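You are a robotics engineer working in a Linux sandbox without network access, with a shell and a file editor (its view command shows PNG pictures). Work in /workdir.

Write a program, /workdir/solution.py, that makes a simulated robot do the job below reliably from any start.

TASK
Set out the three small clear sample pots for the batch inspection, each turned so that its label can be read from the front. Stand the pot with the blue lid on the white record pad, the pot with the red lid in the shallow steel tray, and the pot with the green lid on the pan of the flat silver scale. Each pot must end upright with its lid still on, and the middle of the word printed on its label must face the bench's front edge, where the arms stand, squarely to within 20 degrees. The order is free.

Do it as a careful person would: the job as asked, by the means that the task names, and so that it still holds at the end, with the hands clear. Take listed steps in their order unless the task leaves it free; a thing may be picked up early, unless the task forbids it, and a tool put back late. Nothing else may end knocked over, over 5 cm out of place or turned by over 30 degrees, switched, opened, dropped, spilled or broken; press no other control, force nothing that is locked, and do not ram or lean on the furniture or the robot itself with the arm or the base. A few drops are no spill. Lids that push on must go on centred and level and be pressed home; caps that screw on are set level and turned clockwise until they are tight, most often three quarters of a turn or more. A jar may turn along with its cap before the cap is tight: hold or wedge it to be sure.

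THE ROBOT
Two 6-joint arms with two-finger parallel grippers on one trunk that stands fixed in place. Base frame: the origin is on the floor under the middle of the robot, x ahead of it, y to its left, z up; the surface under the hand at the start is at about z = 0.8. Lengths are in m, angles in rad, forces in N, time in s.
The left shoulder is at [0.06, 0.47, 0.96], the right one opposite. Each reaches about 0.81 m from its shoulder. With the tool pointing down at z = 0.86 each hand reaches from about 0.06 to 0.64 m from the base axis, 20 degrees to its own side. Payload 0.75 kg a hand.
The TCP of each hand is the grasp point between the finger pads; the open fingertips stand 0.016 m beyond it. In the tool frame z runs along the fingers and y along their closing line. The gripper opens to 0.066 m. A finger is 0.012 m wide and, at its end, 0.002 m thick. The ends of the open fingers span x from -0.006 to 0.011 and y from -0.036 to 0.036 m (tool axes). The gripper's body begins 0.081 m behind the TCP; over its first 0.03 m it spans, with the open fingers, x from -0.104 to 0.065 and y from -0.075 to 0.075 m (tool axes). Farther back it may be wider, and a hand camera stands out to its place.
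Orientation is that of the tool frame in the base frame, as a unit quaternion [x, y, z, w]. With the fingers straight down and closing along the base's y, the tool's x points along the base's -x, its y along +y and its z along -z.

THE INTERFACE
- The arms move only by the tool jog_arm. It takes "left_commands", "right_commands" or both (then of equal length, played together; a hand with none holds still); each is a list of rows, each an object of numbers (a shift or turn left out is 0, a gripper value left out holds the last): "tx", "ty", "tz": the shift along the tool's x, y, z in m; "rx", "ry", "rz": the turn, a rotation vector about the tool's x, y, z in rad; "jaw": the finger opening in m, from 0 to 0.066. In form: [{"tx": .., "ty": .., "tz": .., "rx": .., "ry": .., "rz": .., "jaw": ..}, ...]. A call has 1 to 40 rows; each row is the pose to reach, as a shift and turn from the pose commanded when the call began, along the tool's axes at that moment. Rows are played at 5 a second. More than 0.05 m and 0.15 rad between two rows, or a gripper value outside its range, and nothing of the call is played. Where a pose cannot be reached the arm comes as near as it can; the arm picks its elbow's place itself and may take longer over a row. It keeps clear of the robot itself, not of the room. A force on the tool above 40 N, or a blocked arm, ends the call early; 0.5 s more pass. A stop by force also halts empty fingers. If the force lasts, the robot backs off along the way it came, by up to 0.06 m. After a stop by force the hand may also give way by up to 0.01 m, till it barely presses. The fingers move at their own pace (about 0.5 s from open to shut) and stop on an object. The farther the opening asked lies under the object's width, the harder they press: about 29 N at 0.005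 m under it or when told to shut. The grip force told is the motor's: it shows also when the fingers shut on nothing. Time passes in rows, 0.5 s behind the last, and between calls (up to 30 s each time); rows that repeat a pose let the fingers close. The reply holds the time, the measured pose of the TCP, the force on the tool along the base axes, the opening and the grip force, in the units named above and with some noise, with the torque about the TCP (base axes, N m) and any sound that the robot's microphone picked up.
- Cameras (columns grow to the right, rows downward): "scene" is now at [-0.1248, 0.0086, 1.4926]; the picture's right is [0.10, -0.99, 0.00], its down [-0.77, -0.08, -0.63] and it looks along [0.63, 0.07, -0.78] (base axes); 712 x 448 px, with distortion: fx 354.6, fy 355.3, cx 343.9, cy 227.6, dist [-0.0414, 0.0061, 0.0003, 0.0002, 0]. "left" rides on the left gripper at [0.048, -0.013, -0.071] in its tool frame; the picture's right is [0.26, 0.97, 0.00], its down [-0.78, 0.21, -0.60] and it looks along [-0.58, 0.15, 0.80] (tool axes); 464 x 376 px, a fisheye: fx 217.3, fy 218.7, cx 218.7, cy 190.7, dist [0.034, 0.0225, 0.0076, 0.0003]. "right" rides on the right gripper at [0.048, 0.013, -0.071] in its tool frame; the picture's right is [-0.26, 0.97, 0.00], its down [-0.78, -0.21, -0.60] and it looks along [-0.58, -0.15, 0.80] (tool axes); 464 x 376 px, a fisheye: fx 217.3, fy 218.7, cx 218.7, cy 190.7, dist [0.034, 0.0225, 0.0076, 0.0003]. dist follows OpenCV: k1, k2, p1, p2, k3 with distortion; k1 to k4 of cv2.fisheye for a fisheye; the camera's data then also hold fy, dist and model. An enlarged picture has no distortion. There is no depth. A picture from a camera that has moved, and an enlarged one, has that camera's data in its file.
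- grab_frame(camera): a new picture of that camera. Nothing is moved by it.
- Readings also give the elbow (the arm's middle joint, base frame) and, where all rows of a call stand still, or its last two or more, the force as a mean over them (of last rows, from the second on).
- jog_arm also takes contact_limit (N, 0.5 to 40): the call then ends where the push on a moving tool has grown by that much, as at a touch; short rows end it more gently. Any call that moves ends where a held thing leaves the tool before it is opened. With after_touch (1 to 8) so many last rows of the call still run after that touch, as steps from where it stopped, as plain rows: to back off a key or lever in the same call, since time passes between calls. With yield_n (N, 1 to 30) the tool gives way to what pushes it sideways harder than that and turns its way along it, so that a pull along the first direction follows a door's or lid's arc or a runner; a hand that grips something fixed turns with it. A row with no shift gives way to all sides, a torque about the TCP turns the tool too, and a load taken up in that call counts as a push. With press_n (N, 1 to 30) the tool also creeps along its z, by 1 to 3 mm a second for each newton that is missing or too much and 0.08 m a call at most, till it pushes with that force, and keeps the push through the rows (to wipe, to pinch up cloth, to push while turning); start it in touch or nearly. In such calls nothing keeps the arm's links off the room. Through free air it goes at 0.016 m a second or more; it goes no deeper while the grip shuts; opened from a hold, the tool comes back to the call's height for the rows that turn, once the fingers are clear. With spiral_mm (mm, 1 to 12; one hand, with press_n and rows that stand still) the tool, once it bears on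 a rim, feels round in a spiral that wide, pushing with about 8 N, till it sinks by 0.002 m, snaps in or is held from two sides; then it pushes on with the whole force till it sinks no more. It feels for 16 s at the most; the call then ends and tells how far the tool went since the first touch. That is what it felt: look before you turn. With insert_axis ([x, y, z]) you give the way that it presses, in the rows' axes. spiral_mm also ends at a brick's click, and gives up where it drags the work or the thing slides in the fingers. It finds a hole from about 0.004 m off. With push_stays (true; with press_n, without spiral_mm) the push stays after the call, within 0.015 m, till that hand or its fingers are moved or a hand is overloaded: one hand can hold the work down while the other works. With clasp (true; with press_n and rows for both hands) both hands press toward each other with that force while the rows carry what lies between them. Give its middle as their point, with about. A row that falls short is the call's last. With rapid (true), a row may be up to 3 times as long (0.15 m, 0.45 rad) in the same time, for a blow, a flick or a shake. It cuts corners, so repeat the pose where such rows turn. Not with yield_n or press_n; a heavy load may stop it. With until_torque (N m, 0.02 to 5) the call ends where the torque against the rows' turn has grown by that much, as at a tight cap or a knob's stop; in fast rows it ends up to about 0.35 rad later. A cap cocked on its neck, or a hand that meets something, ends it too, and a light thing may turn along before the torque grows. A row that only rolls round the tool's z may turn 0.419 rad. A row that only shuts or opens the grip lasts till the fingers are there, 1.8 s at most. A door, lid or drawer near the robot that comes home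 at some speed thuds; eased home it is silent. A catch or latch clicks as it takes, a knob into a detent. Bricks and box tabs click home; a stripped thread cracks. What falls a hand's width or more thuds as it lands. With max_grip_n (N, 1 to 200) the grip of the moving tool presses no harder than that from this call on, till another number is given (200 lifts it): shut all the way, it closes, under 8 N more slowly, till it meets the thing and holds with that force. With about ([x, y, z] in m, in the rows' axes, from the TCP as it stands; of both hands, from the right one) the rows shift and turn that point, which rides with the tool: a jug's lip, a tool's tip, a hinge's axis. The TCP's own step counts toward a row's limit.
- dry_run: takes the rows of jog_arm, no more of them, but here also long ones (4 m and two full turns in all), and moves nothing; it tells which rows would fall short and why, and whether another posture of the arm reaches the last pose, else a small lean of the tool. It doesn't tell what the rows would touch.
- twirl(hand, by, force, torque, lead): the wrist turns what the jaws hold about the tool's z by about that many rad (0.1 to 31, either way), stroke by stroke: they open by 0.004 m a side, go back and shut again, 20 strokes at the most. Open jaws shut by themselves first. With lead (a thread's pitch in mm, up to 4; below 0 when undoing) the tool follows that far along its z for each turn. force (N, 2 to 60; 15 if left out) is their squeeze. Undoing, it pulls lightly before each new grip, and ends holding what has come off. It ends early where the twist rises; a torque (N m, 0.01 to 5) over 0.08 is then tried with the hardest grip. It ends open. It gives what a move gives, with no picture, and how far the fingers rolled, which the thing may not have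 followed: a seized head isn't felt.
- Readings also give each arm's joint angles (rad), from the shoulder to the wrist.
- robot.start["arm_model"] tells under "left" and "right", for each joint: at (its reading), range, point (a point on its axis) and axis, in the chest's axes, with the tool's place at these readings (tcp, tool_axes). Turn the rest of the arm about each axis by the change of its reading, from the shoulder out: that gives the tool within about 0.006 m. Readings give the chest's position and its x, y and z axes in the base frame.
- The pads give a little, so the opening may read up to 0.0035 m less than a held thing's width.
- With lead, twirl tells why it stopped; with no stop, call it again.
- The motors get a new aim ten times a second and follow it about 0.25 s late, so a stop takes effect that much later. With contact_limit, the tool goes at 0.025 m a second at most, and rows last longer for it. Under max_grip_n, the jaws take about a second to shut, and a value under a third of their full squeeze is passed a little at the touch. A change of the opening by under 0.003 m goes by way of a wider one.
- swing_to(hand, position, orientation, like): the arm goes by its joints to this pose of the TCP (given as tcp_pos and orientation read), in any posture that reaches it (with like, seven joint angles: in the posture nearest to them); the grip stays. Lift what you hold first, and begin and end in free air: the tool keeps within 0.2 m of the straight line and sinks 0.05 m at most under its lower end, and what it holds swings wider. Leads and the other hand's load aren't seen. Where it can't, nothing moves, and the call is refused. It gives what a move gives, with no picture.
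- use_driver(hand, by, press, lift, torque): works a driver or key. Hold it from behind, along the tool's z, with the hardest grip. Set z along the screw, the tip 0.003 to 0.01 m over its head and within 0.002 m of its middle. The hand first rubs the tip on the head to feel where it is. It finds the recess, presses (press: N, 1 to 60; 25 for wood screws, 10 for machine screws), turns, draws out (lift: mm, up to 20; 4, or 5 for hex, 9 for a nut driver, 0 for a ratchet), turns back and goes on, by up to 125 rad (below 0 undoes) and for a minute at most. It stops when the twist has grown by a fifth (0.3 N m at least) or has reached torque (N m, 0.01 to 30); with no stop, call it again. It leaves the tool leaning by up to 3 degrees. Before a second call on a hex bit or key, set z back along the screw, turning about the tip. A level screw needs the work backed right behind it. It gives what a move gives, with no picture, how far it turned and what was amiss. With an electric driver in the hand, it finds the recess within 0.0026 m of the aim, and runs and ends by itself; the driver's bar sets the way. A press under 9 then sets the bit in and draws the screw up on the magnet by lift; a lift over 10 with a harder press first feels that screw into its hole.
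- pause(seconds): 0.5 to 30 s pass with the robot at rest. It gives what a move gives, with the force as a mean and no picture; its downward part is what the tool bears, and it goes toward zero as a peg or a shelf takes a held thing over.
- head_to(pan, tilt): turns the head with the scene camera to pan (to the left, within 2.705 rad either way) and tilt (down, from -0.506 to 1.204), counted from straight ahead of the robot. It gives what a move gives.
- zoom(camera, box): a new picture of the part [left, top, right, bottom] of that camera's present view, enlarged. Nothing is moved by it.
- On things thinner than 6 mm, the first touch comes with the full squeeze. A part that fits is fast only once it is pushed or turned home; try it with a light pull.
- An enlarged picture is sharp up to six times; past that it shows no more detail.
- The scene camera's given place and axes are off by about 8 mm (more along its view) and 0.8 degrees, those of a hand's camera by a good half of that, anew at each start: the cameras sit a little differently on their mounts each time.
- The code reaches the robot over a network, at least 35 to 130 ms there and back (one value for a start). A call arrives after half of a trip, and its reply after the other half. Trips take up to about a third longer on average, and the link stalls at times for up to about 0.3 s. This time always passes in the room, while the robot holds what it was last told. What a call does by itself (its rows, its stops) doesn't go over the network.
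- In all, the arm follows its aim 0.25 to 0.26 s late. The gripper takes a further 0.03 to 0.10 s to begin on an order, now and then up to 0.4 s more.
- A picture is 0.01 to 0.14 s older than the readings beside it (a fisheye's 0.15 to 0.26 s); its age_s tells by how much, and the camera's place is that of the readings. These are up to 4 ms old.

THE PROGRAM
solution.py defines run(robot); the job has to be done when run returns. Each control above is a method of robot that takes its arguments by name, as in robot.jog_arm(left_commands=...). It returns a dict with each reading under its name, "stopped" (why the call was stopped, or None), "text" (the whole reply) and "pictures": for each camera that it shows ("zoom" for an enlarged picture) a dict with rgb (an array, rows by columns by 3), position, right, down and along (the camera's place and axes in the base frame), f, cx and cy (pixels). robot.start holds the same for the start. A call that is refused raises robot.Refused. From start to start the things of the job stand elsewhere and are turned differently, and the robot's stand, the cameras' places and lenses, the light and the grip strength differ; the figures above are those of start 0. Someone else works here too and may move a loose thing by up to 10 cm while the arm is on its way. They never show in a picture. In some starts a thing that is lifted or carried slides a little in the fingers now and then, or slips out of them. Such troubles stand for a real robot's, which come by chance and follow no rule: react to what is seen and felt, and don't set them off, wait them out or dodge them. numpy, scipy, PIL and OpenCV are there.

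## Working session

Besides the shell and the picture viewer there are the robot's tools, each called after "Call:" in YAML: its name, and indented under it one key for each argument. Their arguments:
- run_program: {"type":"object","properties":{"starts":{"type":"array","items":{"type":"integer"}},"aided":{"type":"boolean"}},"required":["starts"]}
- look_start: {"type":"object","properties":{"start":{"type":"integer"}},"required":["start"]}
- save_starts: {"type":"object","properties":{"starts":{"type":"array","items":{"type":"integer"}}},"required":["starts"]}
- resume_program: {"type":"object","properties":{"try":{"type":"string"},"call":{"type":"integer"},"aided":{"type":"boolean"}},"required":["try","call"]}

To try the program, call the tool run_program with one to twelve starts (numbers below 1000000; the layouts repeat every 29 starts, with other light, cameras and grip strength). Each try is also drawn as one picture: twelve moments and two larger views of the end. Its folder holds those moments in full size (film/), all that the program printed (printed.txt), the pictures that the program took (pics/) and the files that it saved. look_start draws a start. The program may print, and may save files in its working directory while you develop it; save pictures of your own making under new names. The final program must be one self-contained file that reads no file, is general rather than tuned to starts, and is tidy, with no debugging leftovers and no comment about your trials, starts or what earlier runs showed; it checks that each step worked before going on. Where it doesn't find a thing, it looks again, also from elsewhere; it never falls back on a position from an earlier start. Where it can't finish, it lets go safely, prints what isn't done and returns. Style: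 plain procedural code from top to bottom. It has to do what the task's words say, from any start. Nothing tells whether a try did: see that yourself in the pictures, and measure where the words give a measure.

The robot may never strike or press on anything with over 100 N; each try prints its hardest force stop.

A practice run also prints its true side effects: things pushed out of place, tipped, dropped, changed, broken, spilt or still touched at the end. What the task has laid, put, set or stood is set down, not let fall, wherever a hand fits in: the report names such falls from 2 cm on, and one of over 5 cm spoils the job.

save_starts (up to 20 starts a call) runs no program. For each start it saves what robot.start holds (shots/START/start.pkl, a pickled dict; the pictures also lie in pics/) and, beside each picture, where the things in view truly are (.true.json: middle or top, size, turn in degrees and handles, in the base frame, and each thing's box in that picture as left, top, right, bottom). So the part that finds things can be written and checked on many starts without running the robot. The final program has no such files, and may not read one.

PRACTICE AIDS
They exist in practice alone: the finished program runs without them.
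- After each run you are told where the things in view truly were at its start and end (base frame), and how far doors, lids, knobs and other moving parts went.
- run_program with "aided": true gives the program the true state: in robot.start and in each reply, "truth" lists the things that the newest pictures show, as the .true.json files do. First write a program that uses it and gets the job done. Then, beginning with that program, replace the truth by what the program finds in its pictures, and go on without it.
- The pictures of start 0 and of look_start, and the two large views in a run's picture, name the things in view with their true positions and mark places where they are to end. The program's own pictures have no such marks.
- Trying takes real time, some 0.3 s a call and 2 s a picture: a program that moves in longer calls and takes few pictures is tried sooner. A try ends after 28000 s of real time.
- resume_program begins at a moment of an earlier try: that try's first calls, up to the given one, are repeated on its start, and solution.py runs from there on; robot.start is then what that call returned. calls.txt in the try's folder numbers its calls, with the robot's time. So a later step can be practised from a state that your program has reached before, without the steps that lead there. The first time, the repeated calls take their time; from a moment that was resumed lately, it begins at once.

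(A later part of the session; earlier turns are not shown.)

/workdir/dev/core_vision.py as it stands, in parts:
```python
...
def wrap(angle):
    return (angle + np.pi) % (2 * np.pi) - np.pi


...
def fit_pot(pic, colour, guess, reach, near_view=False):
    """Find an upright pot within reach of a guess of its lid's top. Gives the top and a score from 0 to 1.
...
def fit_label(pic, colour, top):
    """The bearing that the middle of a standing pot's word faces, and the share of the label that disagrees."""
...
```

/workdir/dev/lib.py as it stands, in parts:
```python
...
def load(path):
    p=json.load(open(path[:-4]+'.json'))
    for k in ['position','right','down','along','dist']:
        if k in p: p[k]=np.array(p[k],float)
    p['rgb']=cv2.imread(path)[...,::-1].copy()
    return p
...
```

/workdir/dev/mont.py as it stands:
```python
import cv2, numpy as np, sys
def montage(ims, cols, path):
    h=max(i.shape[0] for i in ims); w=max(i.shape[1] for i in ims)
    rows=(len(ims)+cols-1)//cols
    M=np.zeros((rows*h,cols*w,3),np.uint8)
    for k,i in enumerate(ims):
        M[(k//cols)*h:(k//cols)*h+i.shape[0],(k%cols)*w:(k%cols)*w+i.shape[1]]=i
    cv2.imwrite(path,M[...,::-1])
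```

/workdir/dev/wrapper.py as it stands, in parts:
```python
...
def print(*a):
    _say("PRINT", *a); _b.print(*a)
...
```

Call:
run_program:
  starts: [107,108,110,113,115,116,117,118,119,121]
  aided: true

```text
start 107: the program ran to its end; ended at 818 s after 589 calls; force stops 0; side effects: none; picture: runs/009_start107/film.png
truly, at the start (base frame, m): retain pot middle [0.53, 0.2, 0.841], turned -35.0 degrees; batch record pad middle [0.366, 0.226, 0.804], turned -28.0 degrees; reject pot middle [0.57, 0.01, 0.841], turned -145.0 degrees; steel tray middle [0.341, 0.049, 0.809], turned -177.0 degrees; quality sample pot middle [0.625, -0.107, 0.841], turned -35.0 degrees; check scale pan top [0.438, -0.21, 0.818], turned -90.0 degrees; check scale middle [0.42, -0.21, 0.809], turned -90.0 degrees; check scale tare button middle [0.334, -0.265, 0.819], slid to -0.0 (shut 0.0, open 0.002); blue pot lid middle [0.53, 0.2, 0.879], turned -35.0 degrees; red pot lid middle [0.57, 0.01, 0.879], turned -145.0 degrees; green pot lid middle [0.625, -0.107, 0.879], turned -35.0 degrees; green capped syringe middle [0.625, 0.22, 0.837], turned -90.0 degrees; grey capped syringe middle [0.625, 0.245, 0.837], turned -90.0 degrees; blue sample rack middle [0.625, 0.27, 0.817], turned -90.0 degrees
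truly, at the end (base frame, m): retain pot middle [0.369, 0.23, 0.849], turned -90.0 degrees; batch record pad middle [0.368, 0.224, 0.804], turned -28.0 degrees; reject pot middle [0.587, -0.007, 0.841], turned -142.0 degrees; steel tray middle [0.341, 0.049, 0.809], turned -177.0 degrees; quality sample pot middle [0.434, -0.211, 0.859], turned -93.0 degrees; row lifter switch middle [0.362, -0.645, 0.888], turned to 45.0 degrees (shut -45.0, open 45.0); red emergency stop button middle [0.457, -0.645, 0.907], slid to 0.0 (shut 0.0, open 0.007); blue pot lid middle [0.369, 0.23, 0.887], turned -90.0 degrees; check scale tare button middle [0.334, -0.265, 0.819], slid to -0.0 (shut 0.0, open 0.002); nest stops switch middle [0.362, -0.735, 0.888], turned to -45.0 degrees (shut -45.0, open 45.0); green pot lid middle [0.434, -0.211, 0.897], turned -93.0 degrees; blue reset button middle [0.455, -0.735, 0.885], slid to -0.0 (shut 0.0, open 0.004); check scale middle [0.42, -0.21, 0.809], turned -90.0 degrees; front belt switch middle [0.362, -0.825, 0.888], turned to 0.0 degrees (shut -50.0, open 50.0); pre-inked stamp middle [0.485, 0.72, 0.833], turned -84.0 degrees; green start button middle [0.58, 0.668, 0.86], slid to -0.0 (shut 0.0, open 0.004)
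truly, parts that move: check scale tare button slides from 0 (shut) to 2 (open) mm: -0 at the start, -0 to -0 on the way, -0 at the end; green start button slides from 0 (shut) to 4 (open) mm: -0 at the start, -0 to -0 on the way, -0 at the end; row lifter switch turns from -45 (shut) to 45 (open) degrees: 45 at the start, 45 to 45 on the way, 45 at the end; red emergency stop button slides from 0 (shut) to 7 (open) mm: 0 at the start, 0 to 0 on the way, 0 at the end; nest stops switch turns from -45 (shut) to 45 (open) degrees: -45 at the start, -45 to -45 on the way, -45 at the end; blue reset button slides from 0 (shut) to 4 (open) mm: -0 at the start, -0 to -0 on the way, -0 at the end; front belt switch turns from -50 (shut) to 50 (open) degrees: 0 at the start, 0 to 0 on the way, 0 at the end; white lamp test button slides from 0 (shut) to 4 (open) mm: -0 at the start, -0 to -0 on the way, -0 at the end
Not done: the pot with the blue lid does not show its word to the front.
Not done: the pot with the red lid does not stand well on the tray.
transfers: 13

start 108: the program ran to its end; ended at 170 s after 126 calls; force stops 0; side effects: none; picture: runs/009_start108/film.png
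truly, at the start (base frame, m): retain pot middle [0.48, 0.15, 0.841], turned -35.0 degrees; batch record pad middle [0.315, 0.22, 0.804], turned -74.0 degrees; reject pot middle [0.52, -0.04, 0.841], turned -145.0 degrees; steel tray middle [0.318, -0.009, 0.809], turned -81.0 degrees; quality sample pot middle [0.575, -0.157, 0.841], turned -35.0 degrees; check scale pan top [0.388, -0.26, 0.818], turned -90.0 degrees; blue pot lid middle [0.48, 0.15, 0.879], turned -35.0 degrees; red pot lid middle [0.52, -0.04, 0.879], turned -145.0 degrees; check scale middle [0.37, -0.26, 0.809], turned -90.0 degrees; green capped syringe middle [0.575, 0.17, 0.837], turned -90.0 degrees; grey capped syringe middle [0.575, 0.195, 0.837], turned -90.0 degrees; check scale tare button middle [0.284, -0.315, 0.819], slid to -0.0 (shut 0.0, open 0.002); blue sample rack middle [0.575, 0.22, 0.817], turned -90.0 degrees; green pot lid middle [0.575, -0.157, 0.879], turned -35.0 degrees
truly, at the end (base frame, m): retain pot middle [0.319, 0.218, 0.849], turned -92.0 degrees; batch record pad middle [0.316, 0.219, 0.804], turned -74.0 degrees; reject pot middle [0.313, -0.008, 0.845], turned -90.0 degrees; steel tray middle [0.318, -0.009, 0.809], turned -81.0 degrees; quality sample pot middle [0.389, -0.256, 0.859], turned -91.0 degrees; check scale pan top [0.388, -0.26, 0.818], turned -90.0 degrees; row lifter switch middle [0.312, -0.695, 0.888], turned to 45.0 degrees (shut -45.0, open 45.0); check scale tare button middle [0.284, -0.315, 0.819], slid to -0.0 (shut 0.0, open 0.002); green pot lid middle [0.389, -0.256, 0.897], turned -91.0 degrees; blue pot lid middle [0.319, 0.218, 0.887], turned -92.0 degrees; red emergency stop button middle [0.407, -0.695, 0.907], slid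 to 0.0 (shut 0.0, open 0.007); check scale middle [0.37, -0.26, 0.809], turned -90.0 degrees; nest stops switch middle [0.312, -0.785, 0.888], turned to -45.0 degrees (shut -45.0, open 45.0); pre-inked stamp middle [0.435, 0.67, 0.833], turned -84.0 degrees; green start button middle [0.53, 0.618, 0.86], slid to -0.0 (shut 0.0, open 0.004); blue reset button middle [0.405, -0.785, 0.885], slid to -0.0 (shut 0.0, open 0.004)
truly, parts that move: check scale tare button slides from 0 (shut) to 2 (open) mm: -0 at the start, -0 to -0 on the way, -0 at the end; green start button slides from 0 (shut) to 4 (open) mm: -0 at the start, -0 to -0 on the way, -0 at the end; row lifter switch turns from -45 (shut) to 45 (open) degrees: 45 at the start, 45 to 45 on the way, 45 at the end; red emergency stop button slides from 0 (shut) to 7 (open) mm: 0 at the start, 0 to 0 on the way, 0 at the end; nest stops switch turns from -45 (shut) to 45 (open) degrees: -45 at the start, -45 to -45 on the way, -45 at the end; blue reset button slides from 0 (shut) to 4 (open) mm: -0 at the start, -0 to -0 on the way, -0 at the end; leak tester lid turns from 0 (shut) to 105 (open) degrees: -0 at the start, -0 to -0 on the way, -0 at the end; front conveyor belt slides from -1 (shut) to 1 (open) mm: 0 at the start, 0 to 0 on the way, 0 at the end
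transfers: 3

start 110: the program ran to its end; ended at 171 s after 121 calls; force stops 0; side effects: none; picture: runs/009_start110/film.png
truly, at the start (base frame, m): retain pot middle [0.48, 0.1, 0.841], turned -35.0 degrees; batch record pad middle [0.289, 0.137, 0.804], turned -33.0 degrees; reject pot middle [0.52, -0.09, 0.841], turned -145.0 degrees; steel tray middle [0.334, -0.07, 0.809], turned 131.0 degrees; quality sample pot middle [0.575, -0.207, 0.841], turned -35.0 degrees; check scale pan top [0.388, -0.31, 0.818], turned -90.0 degrees; blue pot lid middle [0.48, 0.1, 0.879], turned -35.0 degrees; green capped syringe middle [0.575, 0.12, 0.837], turned -90.0 degrees; grey capped syringe middle [0.575, 0.145, 0.837], turned -90.0 degrees; red pot lid middle [0.52, -0.09, 0.879], turned -145.0 degrees; check scale middle [0.37, -0.31, 0.809], turned -90.0 degrees; blue sample rack middle [0.575, 0.17, 0.817], turned -90.0 degrees; check scale tare button middle [0.284, -0.365, 0.819], slid to -0.0 (shut 0.0, open 0.002); green pot lid middle [0.575, -0.207, 0.879], turned -35.0 degrees
truly, at the end (base frame, m): retain pot middle [0.289, 0.143, 0.849], turned -90.0 degrees; batch record pad middle [0.289, 0.136, 0.804], turned -33.0 degrees; reject pot middle [0.331, -0.064, 0.845], turned -90.0 degrees; steel tray middle [0.334, -0.07, 0.809], turned 131.0 degrees; quality sample pot middle [0.389, -0.308, 0.859], turned -89.0 degrees; check scale pan top [0.388, -0.31, 0.818], turned -90.0 degrees; green pot lid middle [0.389, -0.308, 0.897], turned -89.0 degrees; check scale tare button middle [0.284, -0.365, 0.819], slid to -0.0 (shut 0.0, open 0.002); check scale middle [0.37, -0.31, 0.809], turned -90.0 degrees; row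 lifter switch middle [0.312, -0.745, 0.888], turned to 45.0 degrees (shut -45.0, open 45.0); pre-inked stamp middle [0.435, 0.62, 0.833], turned -84.0 degrees; red emergency stop button middle [0.407, -0.745, 0.907], slid to 0.0 (shut 0.0, open 0.007); green start button middle [0.53, 0.568, 0.86], slid to -0.0 (shut 0.0, open 0.004); blue pot lid middle [0.289, 0.143, 0.887], turned -90.0 degrees; leak tester lid middle [0.576, 0.64, 0.914], turned to -0.0 degrees (shut 0.0, open 105.0); nest stops switch middle [0.312, -0.835, 0.888], turned to -45.0 degrees (shut -45.0, open 45.0)
truly, parts that move: check scale tare button slides from 0 (shut) to 2 (open) mm: -0 at the start, -0 to -0 on the way, -0 at the end; green start button slides from 0 (shut) to 4 (open) mm: -0 at the start, -0 to -0 on the way, -0 at the end; row lifter switch turns from -45 (shut) to 45 (open) degrees: 45 at the start, 45 to 45 on the way, 45 at the end; red emergency stop button slides from 0 (shut) to 7 (open) mm: 0 at the start, 0 to 0 on the way, 0 at the end; nest stops switch turns from -45 (shut) to 45 (open) degrees: -45 at the start, -45 to -45 on the way, -45 at the end; blue reset button slides from 0 (shut) to 4 (open) mm: -0 at the start, -0 to -0 on the way, -0 at the end; leak tester lid turns from 0 (shut) to 105 (open) degrees: -0 at the start, -0 to -0 on the way, -0 at the end; front conveyor belt slides from -1 (shut) to 1 (open) mm: 0 at the start, 0 to 0 on the way, 0 at the end
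transfers: 3

start 113: the program ran to its end; ended at 170 s after 121 calls; force stops 0; side effects: none; picture: runs/009_start113/film.png
truly, at the start (base frame, m): retain pot middle [0.48, 0.15, 0.841], turned -35.0 degrees; batch record pad middle [0.291, 0.144, 0.804], turned -86.0 degrees; reject pot middle [0.52, -0.04, 0.841], turned -145.0 degrees; steel tray middle [0.367, -0.024, 0.809], turned -1.0 degrees; quality sample pot middle [0.575, -0.157, 0.841], turned -35.0 degrees; check scale pan top [0.388, -0.26, 0.818], turned -90.0 degrees; blue pot lid middle [0.48, 0.15, 0.879], turned -35.0 degrees; red pot lid middle [0.52, -0.04, 0.879], turned -145.0 degrees; check scale middle [0.37, -0.26, 0.809], turned -90.0 degrees; green capped syringe middle [0.575, 0.17, 0.837], turned -90.0 degrees; grey capped syringe middle [0.575, 0.195, 0.837], turned -90.0 degrees; check scale tare button middle [0.284, -0.315, 0.819], slid to -0.0 (shut 0.0, open 0.002); blue sample rack middle [0.575, 0.22, 0.817], turned -90.0 degrees; green pot lid middle [0.575, -0.157, 0.879], turned -35.0 degrees; syringe middle [0.733, 0.014, 0.884], turned -90.0 degrees
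truly, at the end (base frame, m): retain pot middle [0.288, 0.142, 0.849], turned -87.0 degrees; batch record pad middle [0.292, 0.143, 0.804], turned -85.0 degrees; reject pot middle [0.357, -0.022, 0.845], turned -91.0 degrees; steel tray middle [0.367, -0.024, 0.809], turned -1.0 degrees; quality sample pot middle [0.391, -0.258, 0.859], turned -92.0 degrees; check scale pan top [0.388, -0.26, 0.818], turned -90.0 degrees; check scale tare button middle [0.284, -0.315, 0.819], slid to -0.0 (shut 0.0, open 0.002); row lifter switch middle [0.312, -0.695, 0.888], turned to 45.0 degrees (shut -45.0, open 45.0); green pot lid middle [0.391, -0.258, 0.897], turned -92.0 degrees; red emergency stop button middle [0.407, -0.695, 0.907], slid to 0.0 (shut 0.0, open 0.007); check scale middle [0.37, -0.26, 0.809], turned -90.0 degrees; nest stops switch middle [0.312, -0.785, 0.888], turned to -45.0 degrees (shut -45.0, open 45.0); pre-inked stamp middle [0.435, 0.67, 0.833], turned -84.0 degrees; blue pot lid middle [0.288, 0.142, 0.887], turned -87.0 degrees; green start button middle [0.53, 0.618, 0.86], slid to -0.0 (shut 0.0, open 0.004); blue reset button middle [0.405, -0.785, 0.885], slid to -0.0 (shut 0.0, open 0.004)
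truly, parts that move: check scale tare button slides from 0 (shut) to 2 (open) mm: -0 at the start, -0 to -0 on the way, -0 at the end; green start button slides from 0 (shut) to 4 (open) mm: -0 at the start, -0 to -0 on the way, -0 at the end; leak tester lid turns from 0 (shut) to 105 (open) degrees: -0 at the start, -0 to -0 on the way, -0 at the end; row lifter switch turns from -45 (shut) to 45 (open) degrees: 45 at the start, 45 to 45 on the way, 45 at the end; red emergency stop button slides from 0 (shut) to 7 (open) mm: 0 at the start, 0 to 0 on the way, 0 at the end; nest stops switch turns from -45 (shut) to 45 (open) degrees: -45 at the start, -45 to -45 on the way, -45 at the end; blue reset button slides from 0 (shut) to 4 (open) mm: -0 at the start, -0 to -0 on the way, -0 at the end; front conveyor belt slides from -1 (shut) to 1 (open) mm: 0 at the start, 0 to 0 on the way, 0 at the end
transfers: 3

start 115: the program ran to its end; ended at 956 s after 687 calls; force stops 0; side effects: none; picture: runs/009_start115/film.png
truly, at the start (base frame, m): retain pot middle [0.48, 0.2, 0.841], turned -35.0 degrees; batch record pad middle [0.271, 0.207, 0.804], turned -84.0 degrees; reject pot middle [0.52, 0.01, 0.841], turned -145.0 degrees; steel tray middle [0.332, -0.007, 0.809], turned 56.0 degrees; quality sample pot middle [0.575, -0.107, 0.841], turned -35.0 degrees; check scale pan top [0.388, -0.21, 0.818], turned -90.0 degrees; check scale middle [0.37, -0.21, 0.809], turned -90.0 degrees; check scale tare button middle [0.284, -0.265, 0.819], slid to -0.0 (shut 0.0, open 0.002); blue pot lid middle [0.48, 0.2, 0.879], turned -35.0 degrees; red pot lid middle [0.52, 0.01, 0.879], turned -145.0 degrees; green pot lid middle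 [0.575, -0.107, 0.879], turned -35.0 degrees; green capped syringe middle [0.575, 0.22, 0.837], turned -90.0 degrees; grey capped syringe middle [0.575, 0.245, 0.837], turned -90.0 degrees; blue sample rack middle [0.575, 0.27, 0.817], turned -90.0 degrees; syringe middle [0.743, 0.047, 0.884], turned -90.0 degrees
truly, at the end (base frame, m): retain pot middle [0.274, 0.202, 0.849], turned -89.0 degrees; batch record pad middle [0.273, 0.204, 0.804], turned -84.0 degrees; reject pot middle [0.323, -0.012, 0.845], turned 94.0 degrees; steel tray middle [0.332, -0.007, 0.809], turned 56.0 degrees; quality sample pot middle [0.378, -0.211, 0.859], turned 42.0 degrees; check scale pan top [0.388, -0.21, 0.818], turned -90.0 degrees; row lifter switch middle [0.312, -0.645, 0.888], turned to 45.0 degrees (shut -45.0, open 45.0); red emergency stop button middle [0.407, -0.645, 0.907], slid to 0.0 (shut 0.0, open 0.007); nest stops switch middle [0.312, -0.735, 0.888], turned to -45.0 degrees (shut -45.0, open 45.0); check scale tare button middle [0.284, -0.265, 0.819], slid to -0.0 (shut 0.0, open 0.002); blue pot lid middle [0.274, 0.202, 0.887], turned -89.0 degrees; green pot lid middle [0.378, -0.211, 0.897], turned 42.0 degrees; blue reset button middle [0.405, -0.735, 0.885], slid to -0.0 (shut 0.0, open 0.004); check scale middle [0.37, -0.21, 0.809], turned -90.0 degrees; pre-inked stamp middle [0.435, 0.72, 0.833], turned -84.0 degrees; green start button middle [0.53, 0.668, 0.86], slid to -0.0 (shut 0.0, open 0.004)
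truly, parts that move: check scale tare button slides from 0 (shut) to 2 (open) mm: -0 at the start, -0 to -0 on the way, -0 at the end; green start button slides from 0 (shut) to 4 (open) mm: -0 at the start, -0 to -0 on the way, -0 at the end; leak tester lid turns from 0 (shut) to 105 (open) degrees: -0 at the start, -0 to -0 on the way, -0 at the end; row lifter switch turns from -45 (shut) to 45 (open) degrees: 45 at the start, 45 to 45 on the way, 45 at the end; red emergency stop button slides from 0 (shut) to 7 (open) mm: 0 at the start, 0 to 0 on the way, 0 at the end; nest stops switch turns from -45 (shut) to 45 (open) degrees: -45 at the start, -45 to -45 on the way, -45 at the end; blue reset button slides from 0 (shut) to 4 (open) mm: -0 at the start, -0 to -0 on the way, -0 at the end; front belt switch turns from -50 (shut) to 50 (open) degrees: 0 at the start, 0 to 0 on the way, 0 at the end
Not done: the pot with the blue lid does not show its word to the front.
Not done: the pot with the red lid does not show its word to the front.
Not done: the pot with the green lid does not show its word to the front.
transfers: 18

start 116: the program ran to its end; ended at 180 s after 129 calls; force stops 0; side effects: none; picture: runs/009_start116/film.png
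truly, at the start (base frame, m): retain pot middle [0.48, 0.15, 0.841], turned -35.0 degrees; batch record pad middle [0.296, 0.15, 0.804], turned 153.0 degrees; reject pot middle [0.52, -0.04, 0.841], turned -145.0 degrees; steel tray middle [0.364, -0.05, 0.809], turned 57.0 degrees; quality sample pot middle [0.575, -0.157, 0.841], turned -35.0 degrees; check scale pan top [0.388, -0.26, 0.818], turned -90.0 degrees; blue pot lid middle [0.48, 0.15, 0.879], turned -35.0 degrees; red pot lid middle [0.52, -0.04, 0.879], turned -145.0 degrees; check scale middle [0.37, -0.26, 0.809], turned -90.0 degrees; check scale tare button middle [0.284, -0.315, 0.819], slid to -0.0 (shut 0.0, open 0.002); green pot lid middle [0.575, -0.157, 0.879], turned -35.0 degrees; green capped syringe middle [0.575, 0.17, 0.837], turned -90.0 degrees; grey capped syringe middle [0.575, 0.195, 0.837], turned -90.0 degrees; blue sample rack middle [0.575, 0.22, 0.817], turned -90.0 degrees
truly, at the end (base frame, m): retain pot middle [0.301, 0.149, 0.849], turned -91.0 degrees; batch record pad middle [0.296, 0.149, 0.804], turned 153.0 degrees; reject pot middle [0.366, -0.046, 0.845], turned -92.0 degrees; steel tray middle [0.364, -0.05, 0.809], turned 57.0 degrees; quality sample pot middle [0.384, -0.26, 0.859], turned -90.0 degrees; check scale pan top [0.388, -0.26, 0.818], turned -90.0 degrees; row lifter switch middle [0.312, -0.695, 0.888], turned to 45.0 degrees (shut -45.0, open 45.0); green pot lid middle [0.384, -0.26, 0.897], turned -90.0 degrees; check scale tare button middle [0.284, -0.315, 0.819], slid to -0.0 (shut 0.0, open 0.002); red emergency stop button middle [0.407, -0.695, 0.907], slid to 0.0 (shut 0.0, open 0.007); check scale middle [0.37, -0.26, 0.809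], turned -90.0 degrees; nest stops switch middle [0.312, -0.785, 0.888], turned to -45.0 degrees (shut -45.0, open 45.0); pre-inked stamp middle [0.435, 0.67, 0.833], turned -84.0 degrees; blue pot lid middle [0.301, 0.149, 0.887], turned -91.0 degrees; green start button middle [0.53, 0.618, 0.86], slid to -0.0 (shut 0.0, open 0.004); blue reset button middle [0.405, -0.785, 0.885], slid to -0.0 (shut 0.0, open 0.004)
truly, parts that move: check scale tare button slides from 0 (shut) to 2 (open) mm: -0 at the start, -0 to -0 on the way, -0 at the end; green start button slides from 0 (shut) to 4 (open) mm: -0 at the start, -0 to -0 on the way, -0 at the end; row lifter switch turns from -45 (shut) to 45 (open) degrees: 45 at the start, 45 to 45 on the way, 45 at the end; red emergency stop button slides from 0 (shut) to 7 (open) mm: 0 at the start, 0 to 0 on the way, 0 at the end; nest stops switch turns from -45 (shut) to 45 (open) degrees: -45 at the start, -45 to -45 on the way, -45 at the end; blue reset button slides from 0 (shut) to 4 (open) mm: -0 at the start, -0 to -0 on the way, -0 at the end; leak tester lid turns from 0 (shut) to 105 (open) degrees: -0 at the start, -0 to -0 on the way, -0 at the end
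transfers: 3

start 117: the program ran to its end; ended at 178 s after 124 calls; force stops 0; side effects: none; picture: runs/009_start117/film.png
truly, at the start (base frame, m): retain pot middle [0.48, 0.2, 0.841], turned -35.0 degrees; batch record pad middle [0.319, 0.244, 0.804], turned -107.0 degrees; reject pot middle [0.52, 0.01, 0.841], turned -145.0 degrees; steel tray middle [0.333, -0.004, 0.809], turned -2.0 degrees; quality sample pot middle [0.575, -0.107, 0.841], turned -35.0 degrees; check scale pan top [0.388, -0.21, 0.818], turned -90.0 degrees; check scale middle [0.37, -0.21, 0.809], turned -90.0 degrees; red pot lid middle [0.52, 0.01, 0.879], turned -145.0 degrees; blue pot lid middle [0.48, 0.2, 0.879], turned -35.0 degrees; check scale tare button middle [0.284, -0.265, 0.819], slid to -0.0 (shut 0.0, open 0.002); green pot lid middle [0.575, -0.107, 0.879], turned -35.0 degrees; green capped syringe middle [0.575, 0.22, 0.837], turned -90.0 degrees; grey capped syringe middle [0.575, 0.245, 0.837], turned -90.0 degrees; blue sample rack middle [0.575, 0.27, 0.817], turned -90.0 degrees; syringe middle [0.733, -0.245, 0.884], turned -90.0 degrees; syringe middle [0.743, -0.228, 0.884], turned -90.0 degrees
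truly, at the end (base frame, m): retain pot middle [0.322, 0.239, 0.849], turned -89.0 degrees; batch record pad middle [0.321, 0.242, 0.804], turned -106.0 degrees; reject pot middle [0.328, -0.003, 0.845], turned -93.0 degrees; steel tray middle [0.333, -0.004, 0.809], turned -2.0 degrees; quality sample pot middle [0.389, -0.211, 0.859], turned -90.0 degrees; check scale pan top [0.388, -0.21, 0.818], turned -90.0 degrees; row lifter switch middle [0.312, -0.645, 0.888], turned to 45.0 degrees (shut -45.0, open 45.0); red emergency stop button middle [0.407, -0.645, 0.907], slid to 0.0 (shut 0.0, open 0.007); blue pot lid middle [0.322, 0.239, 0.887], turned -89.0 degrees; nest stops switch middle [0.312, -0.735, 0.888], turned to -45.0 degrees (shut -45.0, open 45.0); check scale tare button middle [0.284, -0.265, 0.819], slid to -0.0 (shut 0.0, open 0.002); green pot lid middle [0.389, -0.211, 0.897], turned -90.0 degrees; blue reset button middle [0.405, -0.735, 0.885], slid to -0.0 (shut 0.0, open 0.004); check scale middle [0.37, -0.21, 0.809], turned -90.0 degrees; pre-inked stamp middle [0.435, 0.72, 0.833], turned -84.0 degrees; green start button middle [0.53, 0.668, 0.86], slid to -0.0 (shut 0.0, open 0.004)
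truly, parts that move: check scale tare button slides from 0 (shut) to 2 (open) mm: -0 at the start, -0 to -0 on the way, -0 at the end; green start button slides from 0 (shut) to 4 (open) mm: -0 at the start, -0 to -0 on the way, -0 at the end; row lifter switch turns from -45 (shut) to 45 (open) degrees: 45 at the start, 45 to 45 on the way, 45 at the end; red emergency stop button slides from 0 (shut) to 7 (open) mm: 0 at the start, 0 to 0 on the way, 0 at the end; nest stops switch turns from -45 (shut) to 45 (open) degrees: -45 at the start, -45 to -45 on the way, -45 at the end; blue reset button slides from 0 (shut) to 4 (open) mm: -0 at the start, -0 to -0 on the way, -0 at the end; white lamp test button slides from 0 (shut) to 4 (open) mm: -0 at the start, -0 to -0 on the way, -0 at the end; front belt switch turns from -50 (shut) to 50 (open) degrees: 0 at the start, 0 to 0 on the way, 0 at the end
transfers: 3

start 118: the program ran to its end; ended at 175 s after 125 calls; force stops 0; side effects: none; picture: runs/009_start118/film.png
truly, at the start (base frame, m): retain pot middle [0.48, 0.1, 0.841], turned -35.0 degrees; batch record pad middle [0.281, 0.151, 0.804], turned -69.0 degrees; reject pot middle [0.52, -0.09, 0.841], turned -145.0 degrees; steel tray middle [0.317, -0.083, 0.809], turned -67.0 degrees; quality sample pot middle [0.575, -0.207, 0.841], turned -35.0 degrees; check scale pan top [0.388, -0.31, 0.818], turned -90.0 degrees; blue pot lid middle [0.48, 0.1, 0.879], turned -35.0 degrees; red pot lid middle [0.52, -0.09, 0.879], turned -145.0 degrees; check scale middle [0.37, -0.31, 0.809], turned -90.0 degrees; green pot lid middle [0.575, -0.207, 0.879], turned -35.0 degrees; check scale tare button middle [0.284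, -0.365, 0.819], slid to -0.0 (shut 0.0, open 0.002); green capped syringe middle [0.575, 0.12, 0.837], turned -90.0 degrees; grey capped syringe middle [0.575, 0.145, 0.837], turned -90.0 degrees; blue sample rack middle [0.575, 0.17, 0.817], turned -90.0 degrees
truly, at the end (base frame, m): retain pot middle [0.281, 0.148, 0.849], turned -91.0 degrees; batch record pad middle [0.282, 0.15, 0.804], turned -69.0 degrees; reject pot middle [0.313, -0.077, 0.845], turned -90.0 degrees; steel tray middle [0.317, -0.083, 0.809], turned -67.0 degrees; quality sample pot middle [0.392, -0.303, 0.859], turned -90.0 degrees; check scale pan top [0.388, -0.31, 0.818], turned -90.0 degrees; green pot lid middle [0.392, -0.303, 0.897], turned -90.0 degrees; check scale tare button middle [0.284, -0.365, 0.819], slid to -0.0 (shut 0.0, open 0.002); check scale middle [0.37, -0.31, 0.809], turned -90.0 degrees; row lifter switch middle [0.312, -0.745, 0.888], turned to 45.0 degrees (shut -45.0, open 45.0); pre-inked stamp middle [0.435, 0.62, 0.833], turned -84.0 degrees; red emergency stop button middle [0.407, -0.745, 0.907], slid to 0.0 (shut 0.0, open 0.007); green start button middle [0.53, 0.568, 0.86], slid to -0.0 (shut 0.0, open 0.004); blue pot lid middle [0.281, 0.148, 0.887], turned -91.0 degrees; leak tester lid middle [0.576, 0.64, 0.914], turned to -0.0 degrees (shut 0.0, open 105.0); nest stops switch middle [0.312, -0.835, 0.888], turned to -45.0 degrees (shut -45.0, open 45.0)
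truly, parts that move: check scale tare button slides from 0 (shut) to 2 (open) mm: -0 at the start, -0 to -0 on the way, -0 at the end; green start button slides from 0 (shut) to 4 (open) mm: -0 at the start, -0 to -0 on the way, -0 at the end; row lifter switch turns from -45 (shut) to 45 (open) degrees: 45 at the start, 45 to 45 on the way, 45 at the end; red emergency stop button slides from 0 (shut) to 7 (open) mm: 0 at the start, 0 to 0 on the way, 0 at the end; nest stops switch turns from -45 (shut) to 45 (open) degrees: -45 at the start, -45 to -45 on the way, -45 at the end; blue reset button slides from 0 (shut) to 4 (open) mm: -0 at the start, -0 to -0 on the way, -0 at the end; leak tester lid turns from 0 (shut) to 105 (open) degrees: -0 at the start, -0 to -0 on the way, -0 at the end
transfers: 3

start 119: the program ran to its end; ended at 176 s after 116 calls; force stops 0; side effects: none; picture: runs/009_start119/film.png
truly, at the start (base frame, m): retain pot middle [0.48, 0.2, 0.841], turned -35.0 degrees; batch record pad middle [0.342, 0.333, 0.804], turned -101.0 degrees; reject pot middle [0.52, 0.01, 0.841], turned -145.0 degrees; steel tray middle [0.357, 0.03, 0.809], turned -84.0 degrees; quality sample pot middle [0.575, -0.107, 0.841], turned -35.0 degrees; check scale pan top [0.388, -0.21, 0.818], turned -90.0 degrees; blue pot lid middle [0.48, 0.2, 0.879], turned -35.0 degrees; check scale middle [0.37, -0.21, 0.809], turned -90.0 degrees; check scale tare button middle [0.284, -0.265, 0.819], slid to -0.0 (shut 0.0, open 0.002); red pot lid middle [0.52, 0.01, 0.879], turned -145.0 degrees; green pot lid middle [0.575, -0.107, 0.879], turned -35.0 degrees; grey capped syringe middle [0.575, 0.245, 0.837], turned -90.0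 degrees; green capped syringe middle [0.575, 0.22, 0.837], turned -90.0 degrees; blue sample rack middle [0.575, 0.27, 0.817], turned -90.0 degrees; syringe middle [0.733, 0.168, 0.884], turned -90.0 degrees; syringe middle [0.733, 0.133, 0.884], turned -90.0 degrees
truly, at the end (base frame, m): retain pot middle [0.341, 0.332, 0.849], turned -90.0 degrees; batch record pad middle [0.342, 0.333, 0.804], turned -101.0 degrees; reject pot middle [0.35, 0.028, 0.845], turned -91.0 degrees; steel tray middle [0.357, 0.03, 0.809], turned -84.0 degrees; quality sample pot middle [0.391, -0.206, 0.859], turned -88.0 degrees; check scale pan top [0.388, -0.21, 0.818], turned -90.0 degrees; blue pot lid middle [0.341, 0.332, 0.887], turned -90.0 degrees; row lifter switch middle [0.312, -0.645, 0.888], turned to 45.0 degrees (shut -45.0, open 45.0); red emergency stop button middle [0.407, -0.645, 0.907], slid to 0.0 (shut 0.0, open 0.007); nest stops switch middle [0.312, -0.735, 0.888], turned to -45.0 degrees (shut -45.0, open 45.0); check scale tare button middle [0.284, -0.265, 0.819], slid to -0.0 (shut 0.0, open 0.002); green pot lid middle [0.391, -0.206, 0.897], turned -88.0 degrees; blue reset button middle [0.405, -0.735, 0.885], slid to -0.0 (shut 0.0, open 0.004); check scale middle [0.37, -0.21, 0.809], turned -90.0 degrees; pre-inked stamp middle [0.435, 0.72, 0.833], turned -84.0 degrees; green start button middle [0.53, 0.668, 0.86], slid to -0.0 (shut 0.0, open 0.004)
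truly, parts that move: check scale tare button slides from 0 (shut) to 2 (open) mm: -0 at the start, -0 to -0 on the way, -0 at the end; green start button slides from 0 (shut) to 4 (open) mm: -0 at the start, -0 to -0 on the way, -0 at the end; row lifter switch turns from -45 (shut) to 45 (open) degrees: 45 at the start, 45 to 45 on the way, 45 at the end; red emergency stop button slides from 0 (shut) to 7 (open) mm: 0 at the start, 0 to 0 on the way, 0 at the end; blue reset button slides from 0 (shut) to 4 (open) mm: -0 at the start, -0 to -0 on the way, -0 at the end; white lamp test button slides from 0 (shut) to 4 (open) mm: -0 at the start, -0 to -0 on the way, -0 at the end; nest stops switch turns from -45 (shut) to 45 (open) degrees: -45 at the start, -45 to -45 on the way, -45 at the end; front belt switch turns from -50 (shut) to 50 (open) degrees: 0 at the start, 0 to 0 on the way, 0 at the end
transfers: 3

start 121: the program ran to its end; ended at 179 s after 132 calls; force stops 0; side effects: none; picture: runs/009_start121/film.png
truly, at the start (base frame, m): retain pot middle [0.48, 0.15, 0.841], turned -35.0 degrees; batch record pad middle [0.338, 0.173, 0.804], turned -53.0 degrees; reject pot middle [0.52, -0.04, 0.841], turned -145.0 degrees; steel tray middle [0.36, -0.096, 0.809], turned -174.0 degrees; quality sample pot middle [0.575, -0.157, 0.841], turned -35.0 degrees; check scale pan top [0.388, -0.26, 0.818], turned -90.0 degrees; check scale middle [0.37, -0.26, 0.809], turned -90.0 degrees; blue pot lid middle [0.48, 0.15, 0.879], turned -35.0 degrees; red pot lid middle [0.52, -0.04, 0.879], turned -145.0 degrees; check scale tare button middle [0.284, -0.315, 0.819], slid to -0.0 (shut 0.0, open 0.002); green pot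 lid middle [0.575, -0.157, 0.879], turned -35.0 degrees; green capped syringe middle [0.575, 0.17, 0.837], turned -90.0 degrees; grey capped syringe middle [0.575, 0.195, 0.837], turned -90.0 degrees; blue sample rack middle [0.575, 0.22, 0.817], turned -90.0 degrees
truly, at the end (base frame, m): retain pot middle [0.335, 0.17, 0.849], turned -89.0 degrees; batch record pad middle [0.338, 0.173, 0.804], turned -53.0 degrees; reject pot middle [0.357, -0.093, 0.845], turned -92.0 degrees; steel tray middle [0.36, -0.096, 0.809], turned -174.0 degrees; quality sample pot middle [0.387, -0.257, 0.859], turned -90.0 degrees; check scale pan top [0.388, -0.26, 0.818], turned -90.0 degrees; check scale tare button middle [0.284, -0.315, 0.819], slid to -0.0 (shut 0.0, open 0.002); row lifter switch middle [0.312, -0.695, 0.888], turned to 45.0 degrees (shut -45.0, open 45.0); green pot lid middle [0.387, -0.257, 0.897], turned -90.0 degrees; red emergency stop button middle [0.407, -0.695, 0.907], slid to 0.0 (shut 0.0, open 0.007); check scale middle [0.37, -0.26, 0.809], turned -90.0 degrees; blue pot lid middle [0.335, 0.17, 0.887], turned -89.0 degrees; nest stops switch middle [0.312, -0.785, 0.888], turned to -45.0 degrees (shut -45.0, open 45.0); pre-inked stamp middle [0.435, 0.67, 0.833], turned -84.0 degrees; green start button middle [0.53, 0.618, 0.86], slid to -0.0 (shut 0.0, open 0.004); blue reset button middle [0.405, -0.785, 0.885], slid to -0.0 (shut 0.0, open 0.004)
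truly, parts that move: check scale tare button slides from 0 (shut) to 2 (open) mm: -0 at the start, -0 to -0 on the way, -0 at the end; green start button slides from 0 (shut) to 4 (open) mm: -0 at the start, -0 to -0 on the way, -0 at the end; leak tester lid turns from 0 (shut) to 105 (open) degrees: -0 at the start, -0 to -0 on the way, -0 at the end; row lifter switch turns from -45 (shut) to 45 (open) degrees: 45 at the start, 45 to 45 on the way, 45 at the end; red emergency stop button slides from 0 (shut) to 7 (open) mm: 0 at the start, 0 to 0 on the way, 0 at the end; nest stops switch turns from -45 (shut) to 45 (open) degrees: -45 at the start, -45 to -45 on the way, -45 at the end; blue reset button slides from 0 (shut) to 4 (open) mm: -0 at the start, -0 to -0 on the way, -0 at the end
transfers: 3
```

```bash
cd /workdir/dev; python3 rep.py ../runs/009* | cut -c1-150; grep -E "fit_label" ../runs/009_start107/trace.txt | head -12;  grep -E "fit_label" ../runs/009_start115/trace.txt | head -12; grep -A8 "plan_transfer red" ../runs/009_start107/trace.txt | head -24
```

```text
009_start107 lid 0.37 tray 0.12 scale 0.47 pad 0.29 -label 0.46 near 0.65 stripe 0.00 
   [38] red left L45 GRIPFAIL 0.0660 
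   [71] blue left L15 13 13 13 12 down-4 
   [115] blue left L15 15 15 15 down+0 
   [150] blue left L15 16 16 17 16 down-1 
   [190] blue left L15 17 17 18 down-1 
   [227] blue left L15 17 17 18 down-1 
   [264] blue left L15 17 17 17 16 down-0 
   [303] red left L45 14 15 14 LINEUP-None down-34 
   [348] red left L50 16 16 16 LINEUP-None down-35 
   [398] red left L50 15 15 15 LINEUP-None down-36 
   [448] red left L50 18 18 18 LINEUP-None down-33 
   [499] red left L50 17 17 17 LINEUP-None down-34 
   [549] green right L45 15 16 15 16 down-2 [589] PRINT Not done: the pot with the blue lid does not show its word to the front. [589] PRINT Not done:
009_start108 lid 0.72 tray 0.70 scale 0.57 pad 0.50 -label 0.04 near 0.83 stripe 0.35 
   [11] blue left L15 15 14 12 down-2 
   [47] red right L25 14 14 13 13 down-2 
   [88] green right L20 13 13 13 down-1
009_start110 lid 0.66 tray 0.67 scale 0.53 pad 0.42 -label 0.03 near 0.79 stripe 0.59 
   [11] blue left L15 17 17 17 down+1 
   [46] red right L25 16 16 15 down-1 
   [82] green right L20 15 16 14 15 down+2
009_start113 lid 0.48 tray 0.65 scale 0.55 pad 0.42 -label 0.13 near 0.79 stripe 0.47 
   [11] blue left L15 16 17 17 down-1 
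   [45] red right L30 16 16 15 16 down-3 
   [84] green right L25 17 17 16 16 down+4
009_start115 lid 0.39 tray 0.47 scale 0.41 pad 0.36 -label 0.45 near 0.54 stripe 0.00 
   [21] blue left L15 17 17 17 17 down+4 
   [59] blue left L15 17 17 17 down-3 
   [95] blue left L15 18 18 18 down+3 
   [130] blue left L15 18 18 19 18 down-3 
   [170] red left L35 16 18 19 down-11 
   [209] red right L15 18 17 16 down-3 
   [245] blue left L15 17 17 17 down+4 
   [279] blue left L15 18 18 18 18 down-5 
   [319] red right L15 19 18 17 18 down-2 
   [360] red right L15 17 18 17 down-2 
   [396] red right L15 17 17 15 down-3 
   [434] red right L15 17 18 16 down-3 
   [472] green right L30 16 16 16 down-9 
   [508] green right L15 16 16 16 down+0 
   [541] green right L15 17 17 18 18 down-2 
   [580] green right L15 16 16 16 16 down-4 
   [619] green right L15 16 16 16 down+0 
   [653] green right L15 16 16 18 down-1 [687] PRINT Not done: the pot with the blue lid does not show its word to the front. [687] PRINT Not done: th
009_start116 lid 0.74 tray 0.70 scale 0.54 pad 0.44 -label 0.02 near 0.79 stripe 0.56 
   [11] blue left L15 14 14 14 14 down+3 
   [51] red right L25 18 18 17 down+1 
   [89] green right L20 17 17 16 16 down-1
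009_start117 lid 0.47 tray 0.47 scale 0.43 pad 0.49 -label 0.06 near 0.63 stripe 0.35 
   [11] blue left L15 17 17 16 17 down+1 
   [48] red left L35 16 17 17 16 down-1 
   [85] green right L35 14 14 16 16 down+4
009_start118 lid 0.67 tray 0.66 scale 0.55 pad 0.46 -label 0.01 near 0.80 stripe 0.37 
   [11] blue left L15 17 17 16 17 down+0 
   [49] red right L20 16 16 16 15 down-1 
   [91] green right L15 14 14 14 down+3
009_start119 lid 0.55 tray 0.67 scale 0.53 pad 0.49 -label 0.02 near 0.84 stripe 0.48 
   [12] blue left L15 15 15 14 down-1 
   [45] red left L35 16 16 16 down+1 
   [79] green right L30 17 16 16 16 down+2
009_start121 lid 0.66 tray 0.57 scale 0.55 pad 0.53 -label 0.01 near 0.64 stripe 0.44 
   [11] blue left L15 13 13 13 13 down-3 
   [53] red right L30 15 15 15 15 down-1 
   [93] green right L20 14 14 13 13 down+5
[9] fit_label blue 59.0 0.157
[10] fit_label red -56.5 0.145
[11] fit_label green 54.5 0.016
[18] fit_label blue 53.0 0.189
[19] fit_label red -56.5 0.009
[20] fit_label green 54.0 0.014
[27] fit_label blue -161.8 0.085
[28] fit_label red -177.2 0.085
[29] fit_label green 173.7 0.085
[36] fit_label blue 70.5 0.176
[37] fit_label red -56.5 0.071
[38] fit_label green 54.5 0.003
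[10] fit_label blue 52.5 0.157
[11] fit_label red 142.0 0.218
[12] fit_label green 96.5 0.209
[19] fit_label blue 75.0 0.204
[20] fit_label red 178.8 0.085
[21] fit_label green 169.2 0.085
[57] fit_label blue -22.0 0.424
[58] fit_label red -55.0 0.436
[59] fit_label green 96.5 0.228
[93] fit_label blue 40.6 0.349
[94] fit_label red 142.0 0.419
[95] fit_label green 96.5 0.182
[38] plan_transfer red left cost 0.58 az -40 -> 15 lean 45 detour [0 0 0]
[41] fit_fingers ([-0 -9 -1] 0.496)
[41] fit_pot red near ([567 8 896] 0.935)
[43] fit_fingers ([0 -9 -1] 0.491)
[43] fit_pot red near ([566 8 898] 0.951)
[45] fit_fingers ([0 -9 -1] 0.534)
[45] fit_pot red near ([566 7 895] 0.907)
[47] fit_fingers ([-0 -9 -2] 0.588)
[47] fit_pot red near ([568 6 893] 0.753)
--
[303] plan_transfer red left cost 0.60 az -40 -> 16 lean 45 detour [0 0 0]
[306] fit_fingers ([0 -9 -1] 0.494)
[306] fit_pot red near ([568 7 896] 0.935)
[308] fit_fingers ([-0 -9 -2] 0.497)
[308] fit_pot red near ([566 7 897] 0.944)
[310] fit_fingers ([-0 -9 -1] 0.529)
[310] fit_pot red near ([566 6 895] 0.909)
[312] fit_fingers ([0 -9 -1] 0.608)
[312] fit_pot red near ([568 6 893] 0.749)
--
[348] plan_transfer red left cost 0.61 az -40 -> 14 lean 50 detour [0 0 0]
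[351] fit_fingers ([-0 -9 -2] 0.490)
[351] fit_pot red near ([572 4 898] 0.917)
[353] fit_fingers ([0 -9 -1] 0.525)
```

```bash
cd /workdir/dev; cat > zs.py <<'E'
from lib import *
def pics_by_call(d):
    """call number -> picture path"""
    log=pickle.load(open(d+'/log.pkl','rb'))
    files=[f for f in sorted(glob.glob(d+'/pics/*.png')) if not os.path.basename(f).startswith('000')]
    calls=[i+1 for i,l in enumerate(log) if l[2]['pictures']]
    return dict(zip(calls,files)),log
E
python3 - <<'E'
from zs import *
import core_vision as C
ims=[]
for s,cs in ((107,(9,10,27)),(115,(10,11,20)),(113,(9,)),(117,(9,))):
    P,log=pics_by_call(f'../runs/009_start{s}')
    for c in cs:
        p=load(P[c]); ims.append(cv2.resize(p['rgb'][:,130:580],None,fx=.7,fy=.7,interpolation=cv2.INTER_AREA))
P,log=pics_by_call(f'../runs/009_start107'); ims.append(cv2.resize(load(P[5])['rgb'],(314,198),interpolation=cv2.INTER_AREA))
P,log=pics_by_call(f'../runs/009_start115'); ims.append(cv2.resize(load(P[6])['rgb'],(314,198),interpolation=cv2.INTER_AREA))
montage(ims,5,'m1.png')
E
head -22 ../runs/009_start107/trace.txt | cut -c1-80; head -22 ../runs/009_start115/trace.txt | cut -c1-80
```

```text
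[5] fit_pot blue  ([563 210 886] 0.673)
[5] fit_pot red  ([603 14 886] 0.743)
[5] fit_pot green  ([657 -108 886] 0.900)
[5] fit_place tray range 230 [358 55] 5 0.69
[6] fit_place tray range 5 [358 55] 3 0.74
[6] fit_place tray range 110 [358 55] 5 0.72
[6] fit_place scale range 230 [432 -210] 270 0.45
[7] fit_place scale range 5 [432 -210] 270 0.49
[7] fit_place scale range 110 [432 -210] 270 0.49
[7] fit_place pad range 230 [390 240] 330 0.31
[8] fit_place pad range 5 [388 240] 332 0.33
[8] fit_place pad range 110 [388 238] 330 0.32
[9] fit_pot blue  ([562 209 886] 0.366)
[9] fit_label blue 59.0 0.157
[10] fit_pot red  ([600 13 886] 0.546)
[10] fit_label red -56.5 0.145
[11] fit_pot green  ([655 -108 886] 0.598)
[11] fit_label green 54.5 0.016
[14] fit_pot blue  ([559 209 886] 0.711)
[14] fit_pot red  ([596 12 886] 0.740)
[14] fit_pot green  ([649 -109 886] 0.900)
[14] fit_place tray range 230 [355 55] 0 0.69
[6] fit_pot blue  ([487 207 886] 0.703)
[6] fit_pot red  ([534 12 886] 0.758)
[6] fit_pot green  ([593 -110 886] 0.862)
[6] fit_place tray range 230 [332 -7] 55 0.69
[7] fit_place tray range 5 [332 -7] 57 0.75
[7] fit_place tray range 110 [332 -7] 55 0.73
[7] fit_place scale range 230 [372 -217] 270 0.40
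[8] fit_place scale range 5 [372 -217] 270 0.43
[8] fit_place scale range 110 [372 -217] 270 0.43
[8] fit_place pad range 230 [270 213] 275 0.39
[9] fit_place pad range 5 [270 213] 277 0.50
[9] fit_place pad range 110 [270 213] 275 0.47
[10] fit_pot blue  ([488 206 886] 0.389)
[10] fit_label blue 52.5 0.157
[11] fit_pot red  ([533 11 886] 0.544)
[11] fit_label red 142.0 0.218
[12] fit_pot green  ([592 -110 886] 0.562)
[12] fit_label green 96.5 0.209
[15] fit_pot blue  ([496 206 886] 0.710)
[15] fit_pot red  ([542 10 886] 0.688)
[15] fit_pot green  ([601 -113 886] 0.805)
[15] fit_place tray range 230 [338 -10] 55 0.66
```

View /workdir/dev/m1.png

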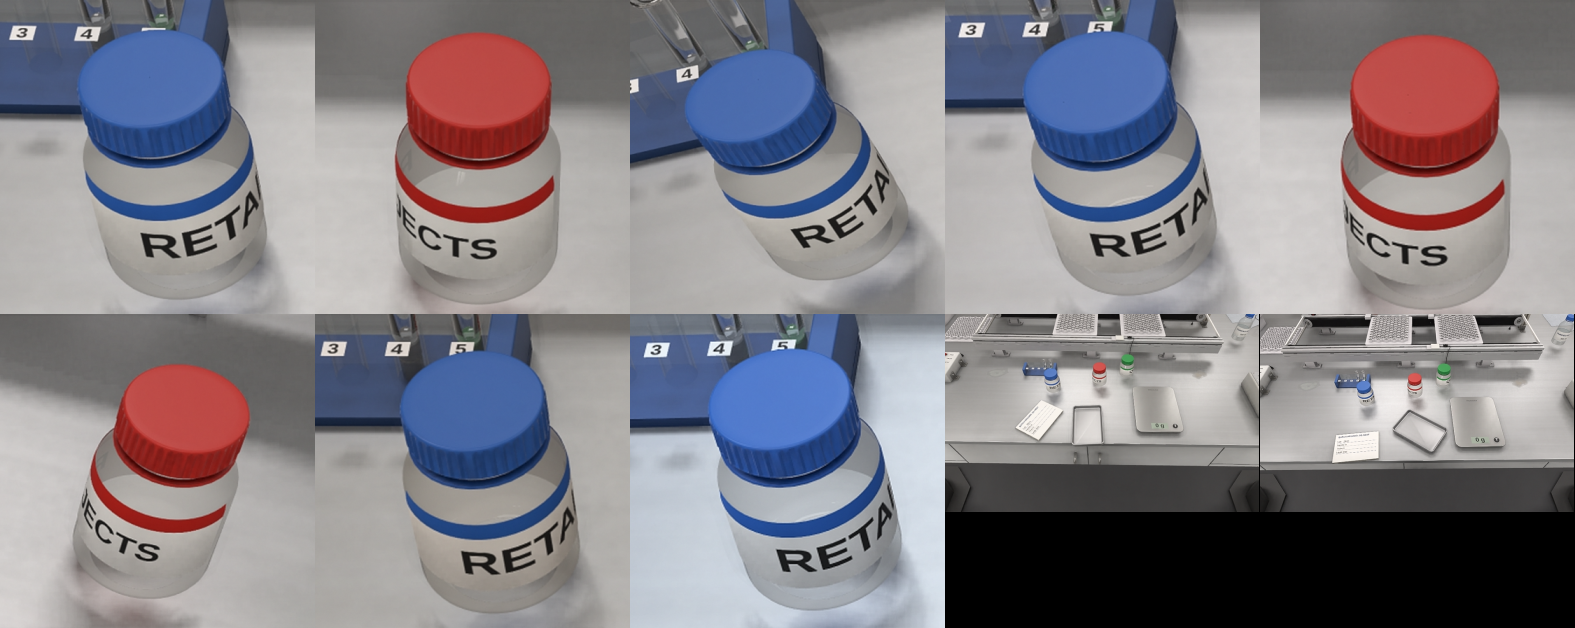

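```bash
cd /workdir/dev; grep -B7 "line_up None" ../runs/009_start107/trace.txt | head -9 | cut -c1-90; grep -B8 "grip_lid False" ../runs/009_start107/trace.txt | cut -c1-80; python3 - <<'E'
from zs import *
import core_vision as C, re
P,log=pics_by_call(f'../runs/009_start107')
L=[int(re.match(r'\[(\d+)\]',l).group(1)) for l in open('../runs/009_start107/trace.txt') if 'line_up None' in l]
G=[int(re.match(r'\[(\d+)\]',l).group(1)) for l in open('../runs/009_start107/trace.txt') if 'grip_lid False' in l]
ims=[load(P[c])['rgb'] for c in (L[0],L[1])]+[load(P[G[0]])['rgb']]
montage([cv2.resize(i,None,fx=.75,fy=.75,interpolation=cv2.INTER_AREA) for i in ims],3,'m1.png')
for s in (107,115,113,117,108,116):
    P,log=pics_by_call(f'../runs/009_start{s}')
    tr=[l for l in open(f'../runs/009_start{s}/trace.txt') if 'fit_label' in l][:3]; o=[]
    for l in tr:
        c=int(re.match(r'\[(\d+)\]',l).group(1)); col=l.split()[2]; p=load(P[c])
        g,_=C.fit_pot(p,col,p['position']+p['along']*(.886-p['position'][2])/p['along'][2],.06)
        t,sc=C.fit_pot(p,col,g,.03,True); w,wr=C.fit_label(p,col,t)
        o.append('%s z%+.0f %.2f word %.1f %.3f'%(col,1000*(t[2]-.886),sc,np.degrees(C.wrap(w-np.pi)),wr))
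    print(s,' | '.join(o))
E
```

```text
[316] fit_pot red near ([574 -2 927] 0.768)
[316] lid_in_hand [7 -6 15] gap 0.0488
[318] fit_pot red near ([336 47 928] 0.778)
[318] lid_in_hand [10 3 14] gap 0.0488
[319] fit_stripe ([417 77 922] 0.001) off [56 14 0]
[320] fit_place tray range 5 [358 55] 3 0.29
[320] fit_place tray range 110 [358 52] 0 0.28
[320] line_up None
--
[45] fit_fingers ([0 -9 -1] 0.534)
[45] fit_pot red near ([566 7 895] 0.907)
[47] fit_fingers ([-0 -9 -2] 0.588)
[47] fit_pot red near ([568 6 893] 0.753)
[49] fit_fingers ([-0 -9 -1] 0.613)
[49] fit_pot red near ([575 0 893] 0.735)
[51] fit_fingers ([-0 -9 -1] 0.593)
[51] fit_pot red near ([568 6 893] 0.719)
[51] grip_lid False gap 0.0660
107 blue z+0 0.00 word 179.7 0.085 | red z+0 0.00 word 179.7 0.085 | green z+0 0.00 word 179.7 0.085
115 blue z+0 0.00 word 179.7 0.085 | red z+0 0.00 word 179.7 0.085 | green z+0 0.00 word 179.7 0.085
113 blue z+0 0.00 word -179.8 0.085 | red z+0 0.00 word -179.8 0.085 | green z+0 0.00 word -179.8 0.085
117 blue z+0 0.00 word 179.7 0.085 | red z+0 0.00 word 179.7 0.085 | green z+0 0.00 word 179.7 0.085
108 blue z+0 0.00 word -179.8 0.085 | red z+0 0.00 word -179.8 0.085 | green z+0 0.00 word -179.8 0.085
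116 blue z+0 0.00 word -179.8 0.085 | red z+0 0.00 word -179.8 0.085 | green z+0 0.00 word -179.8 0.085
```

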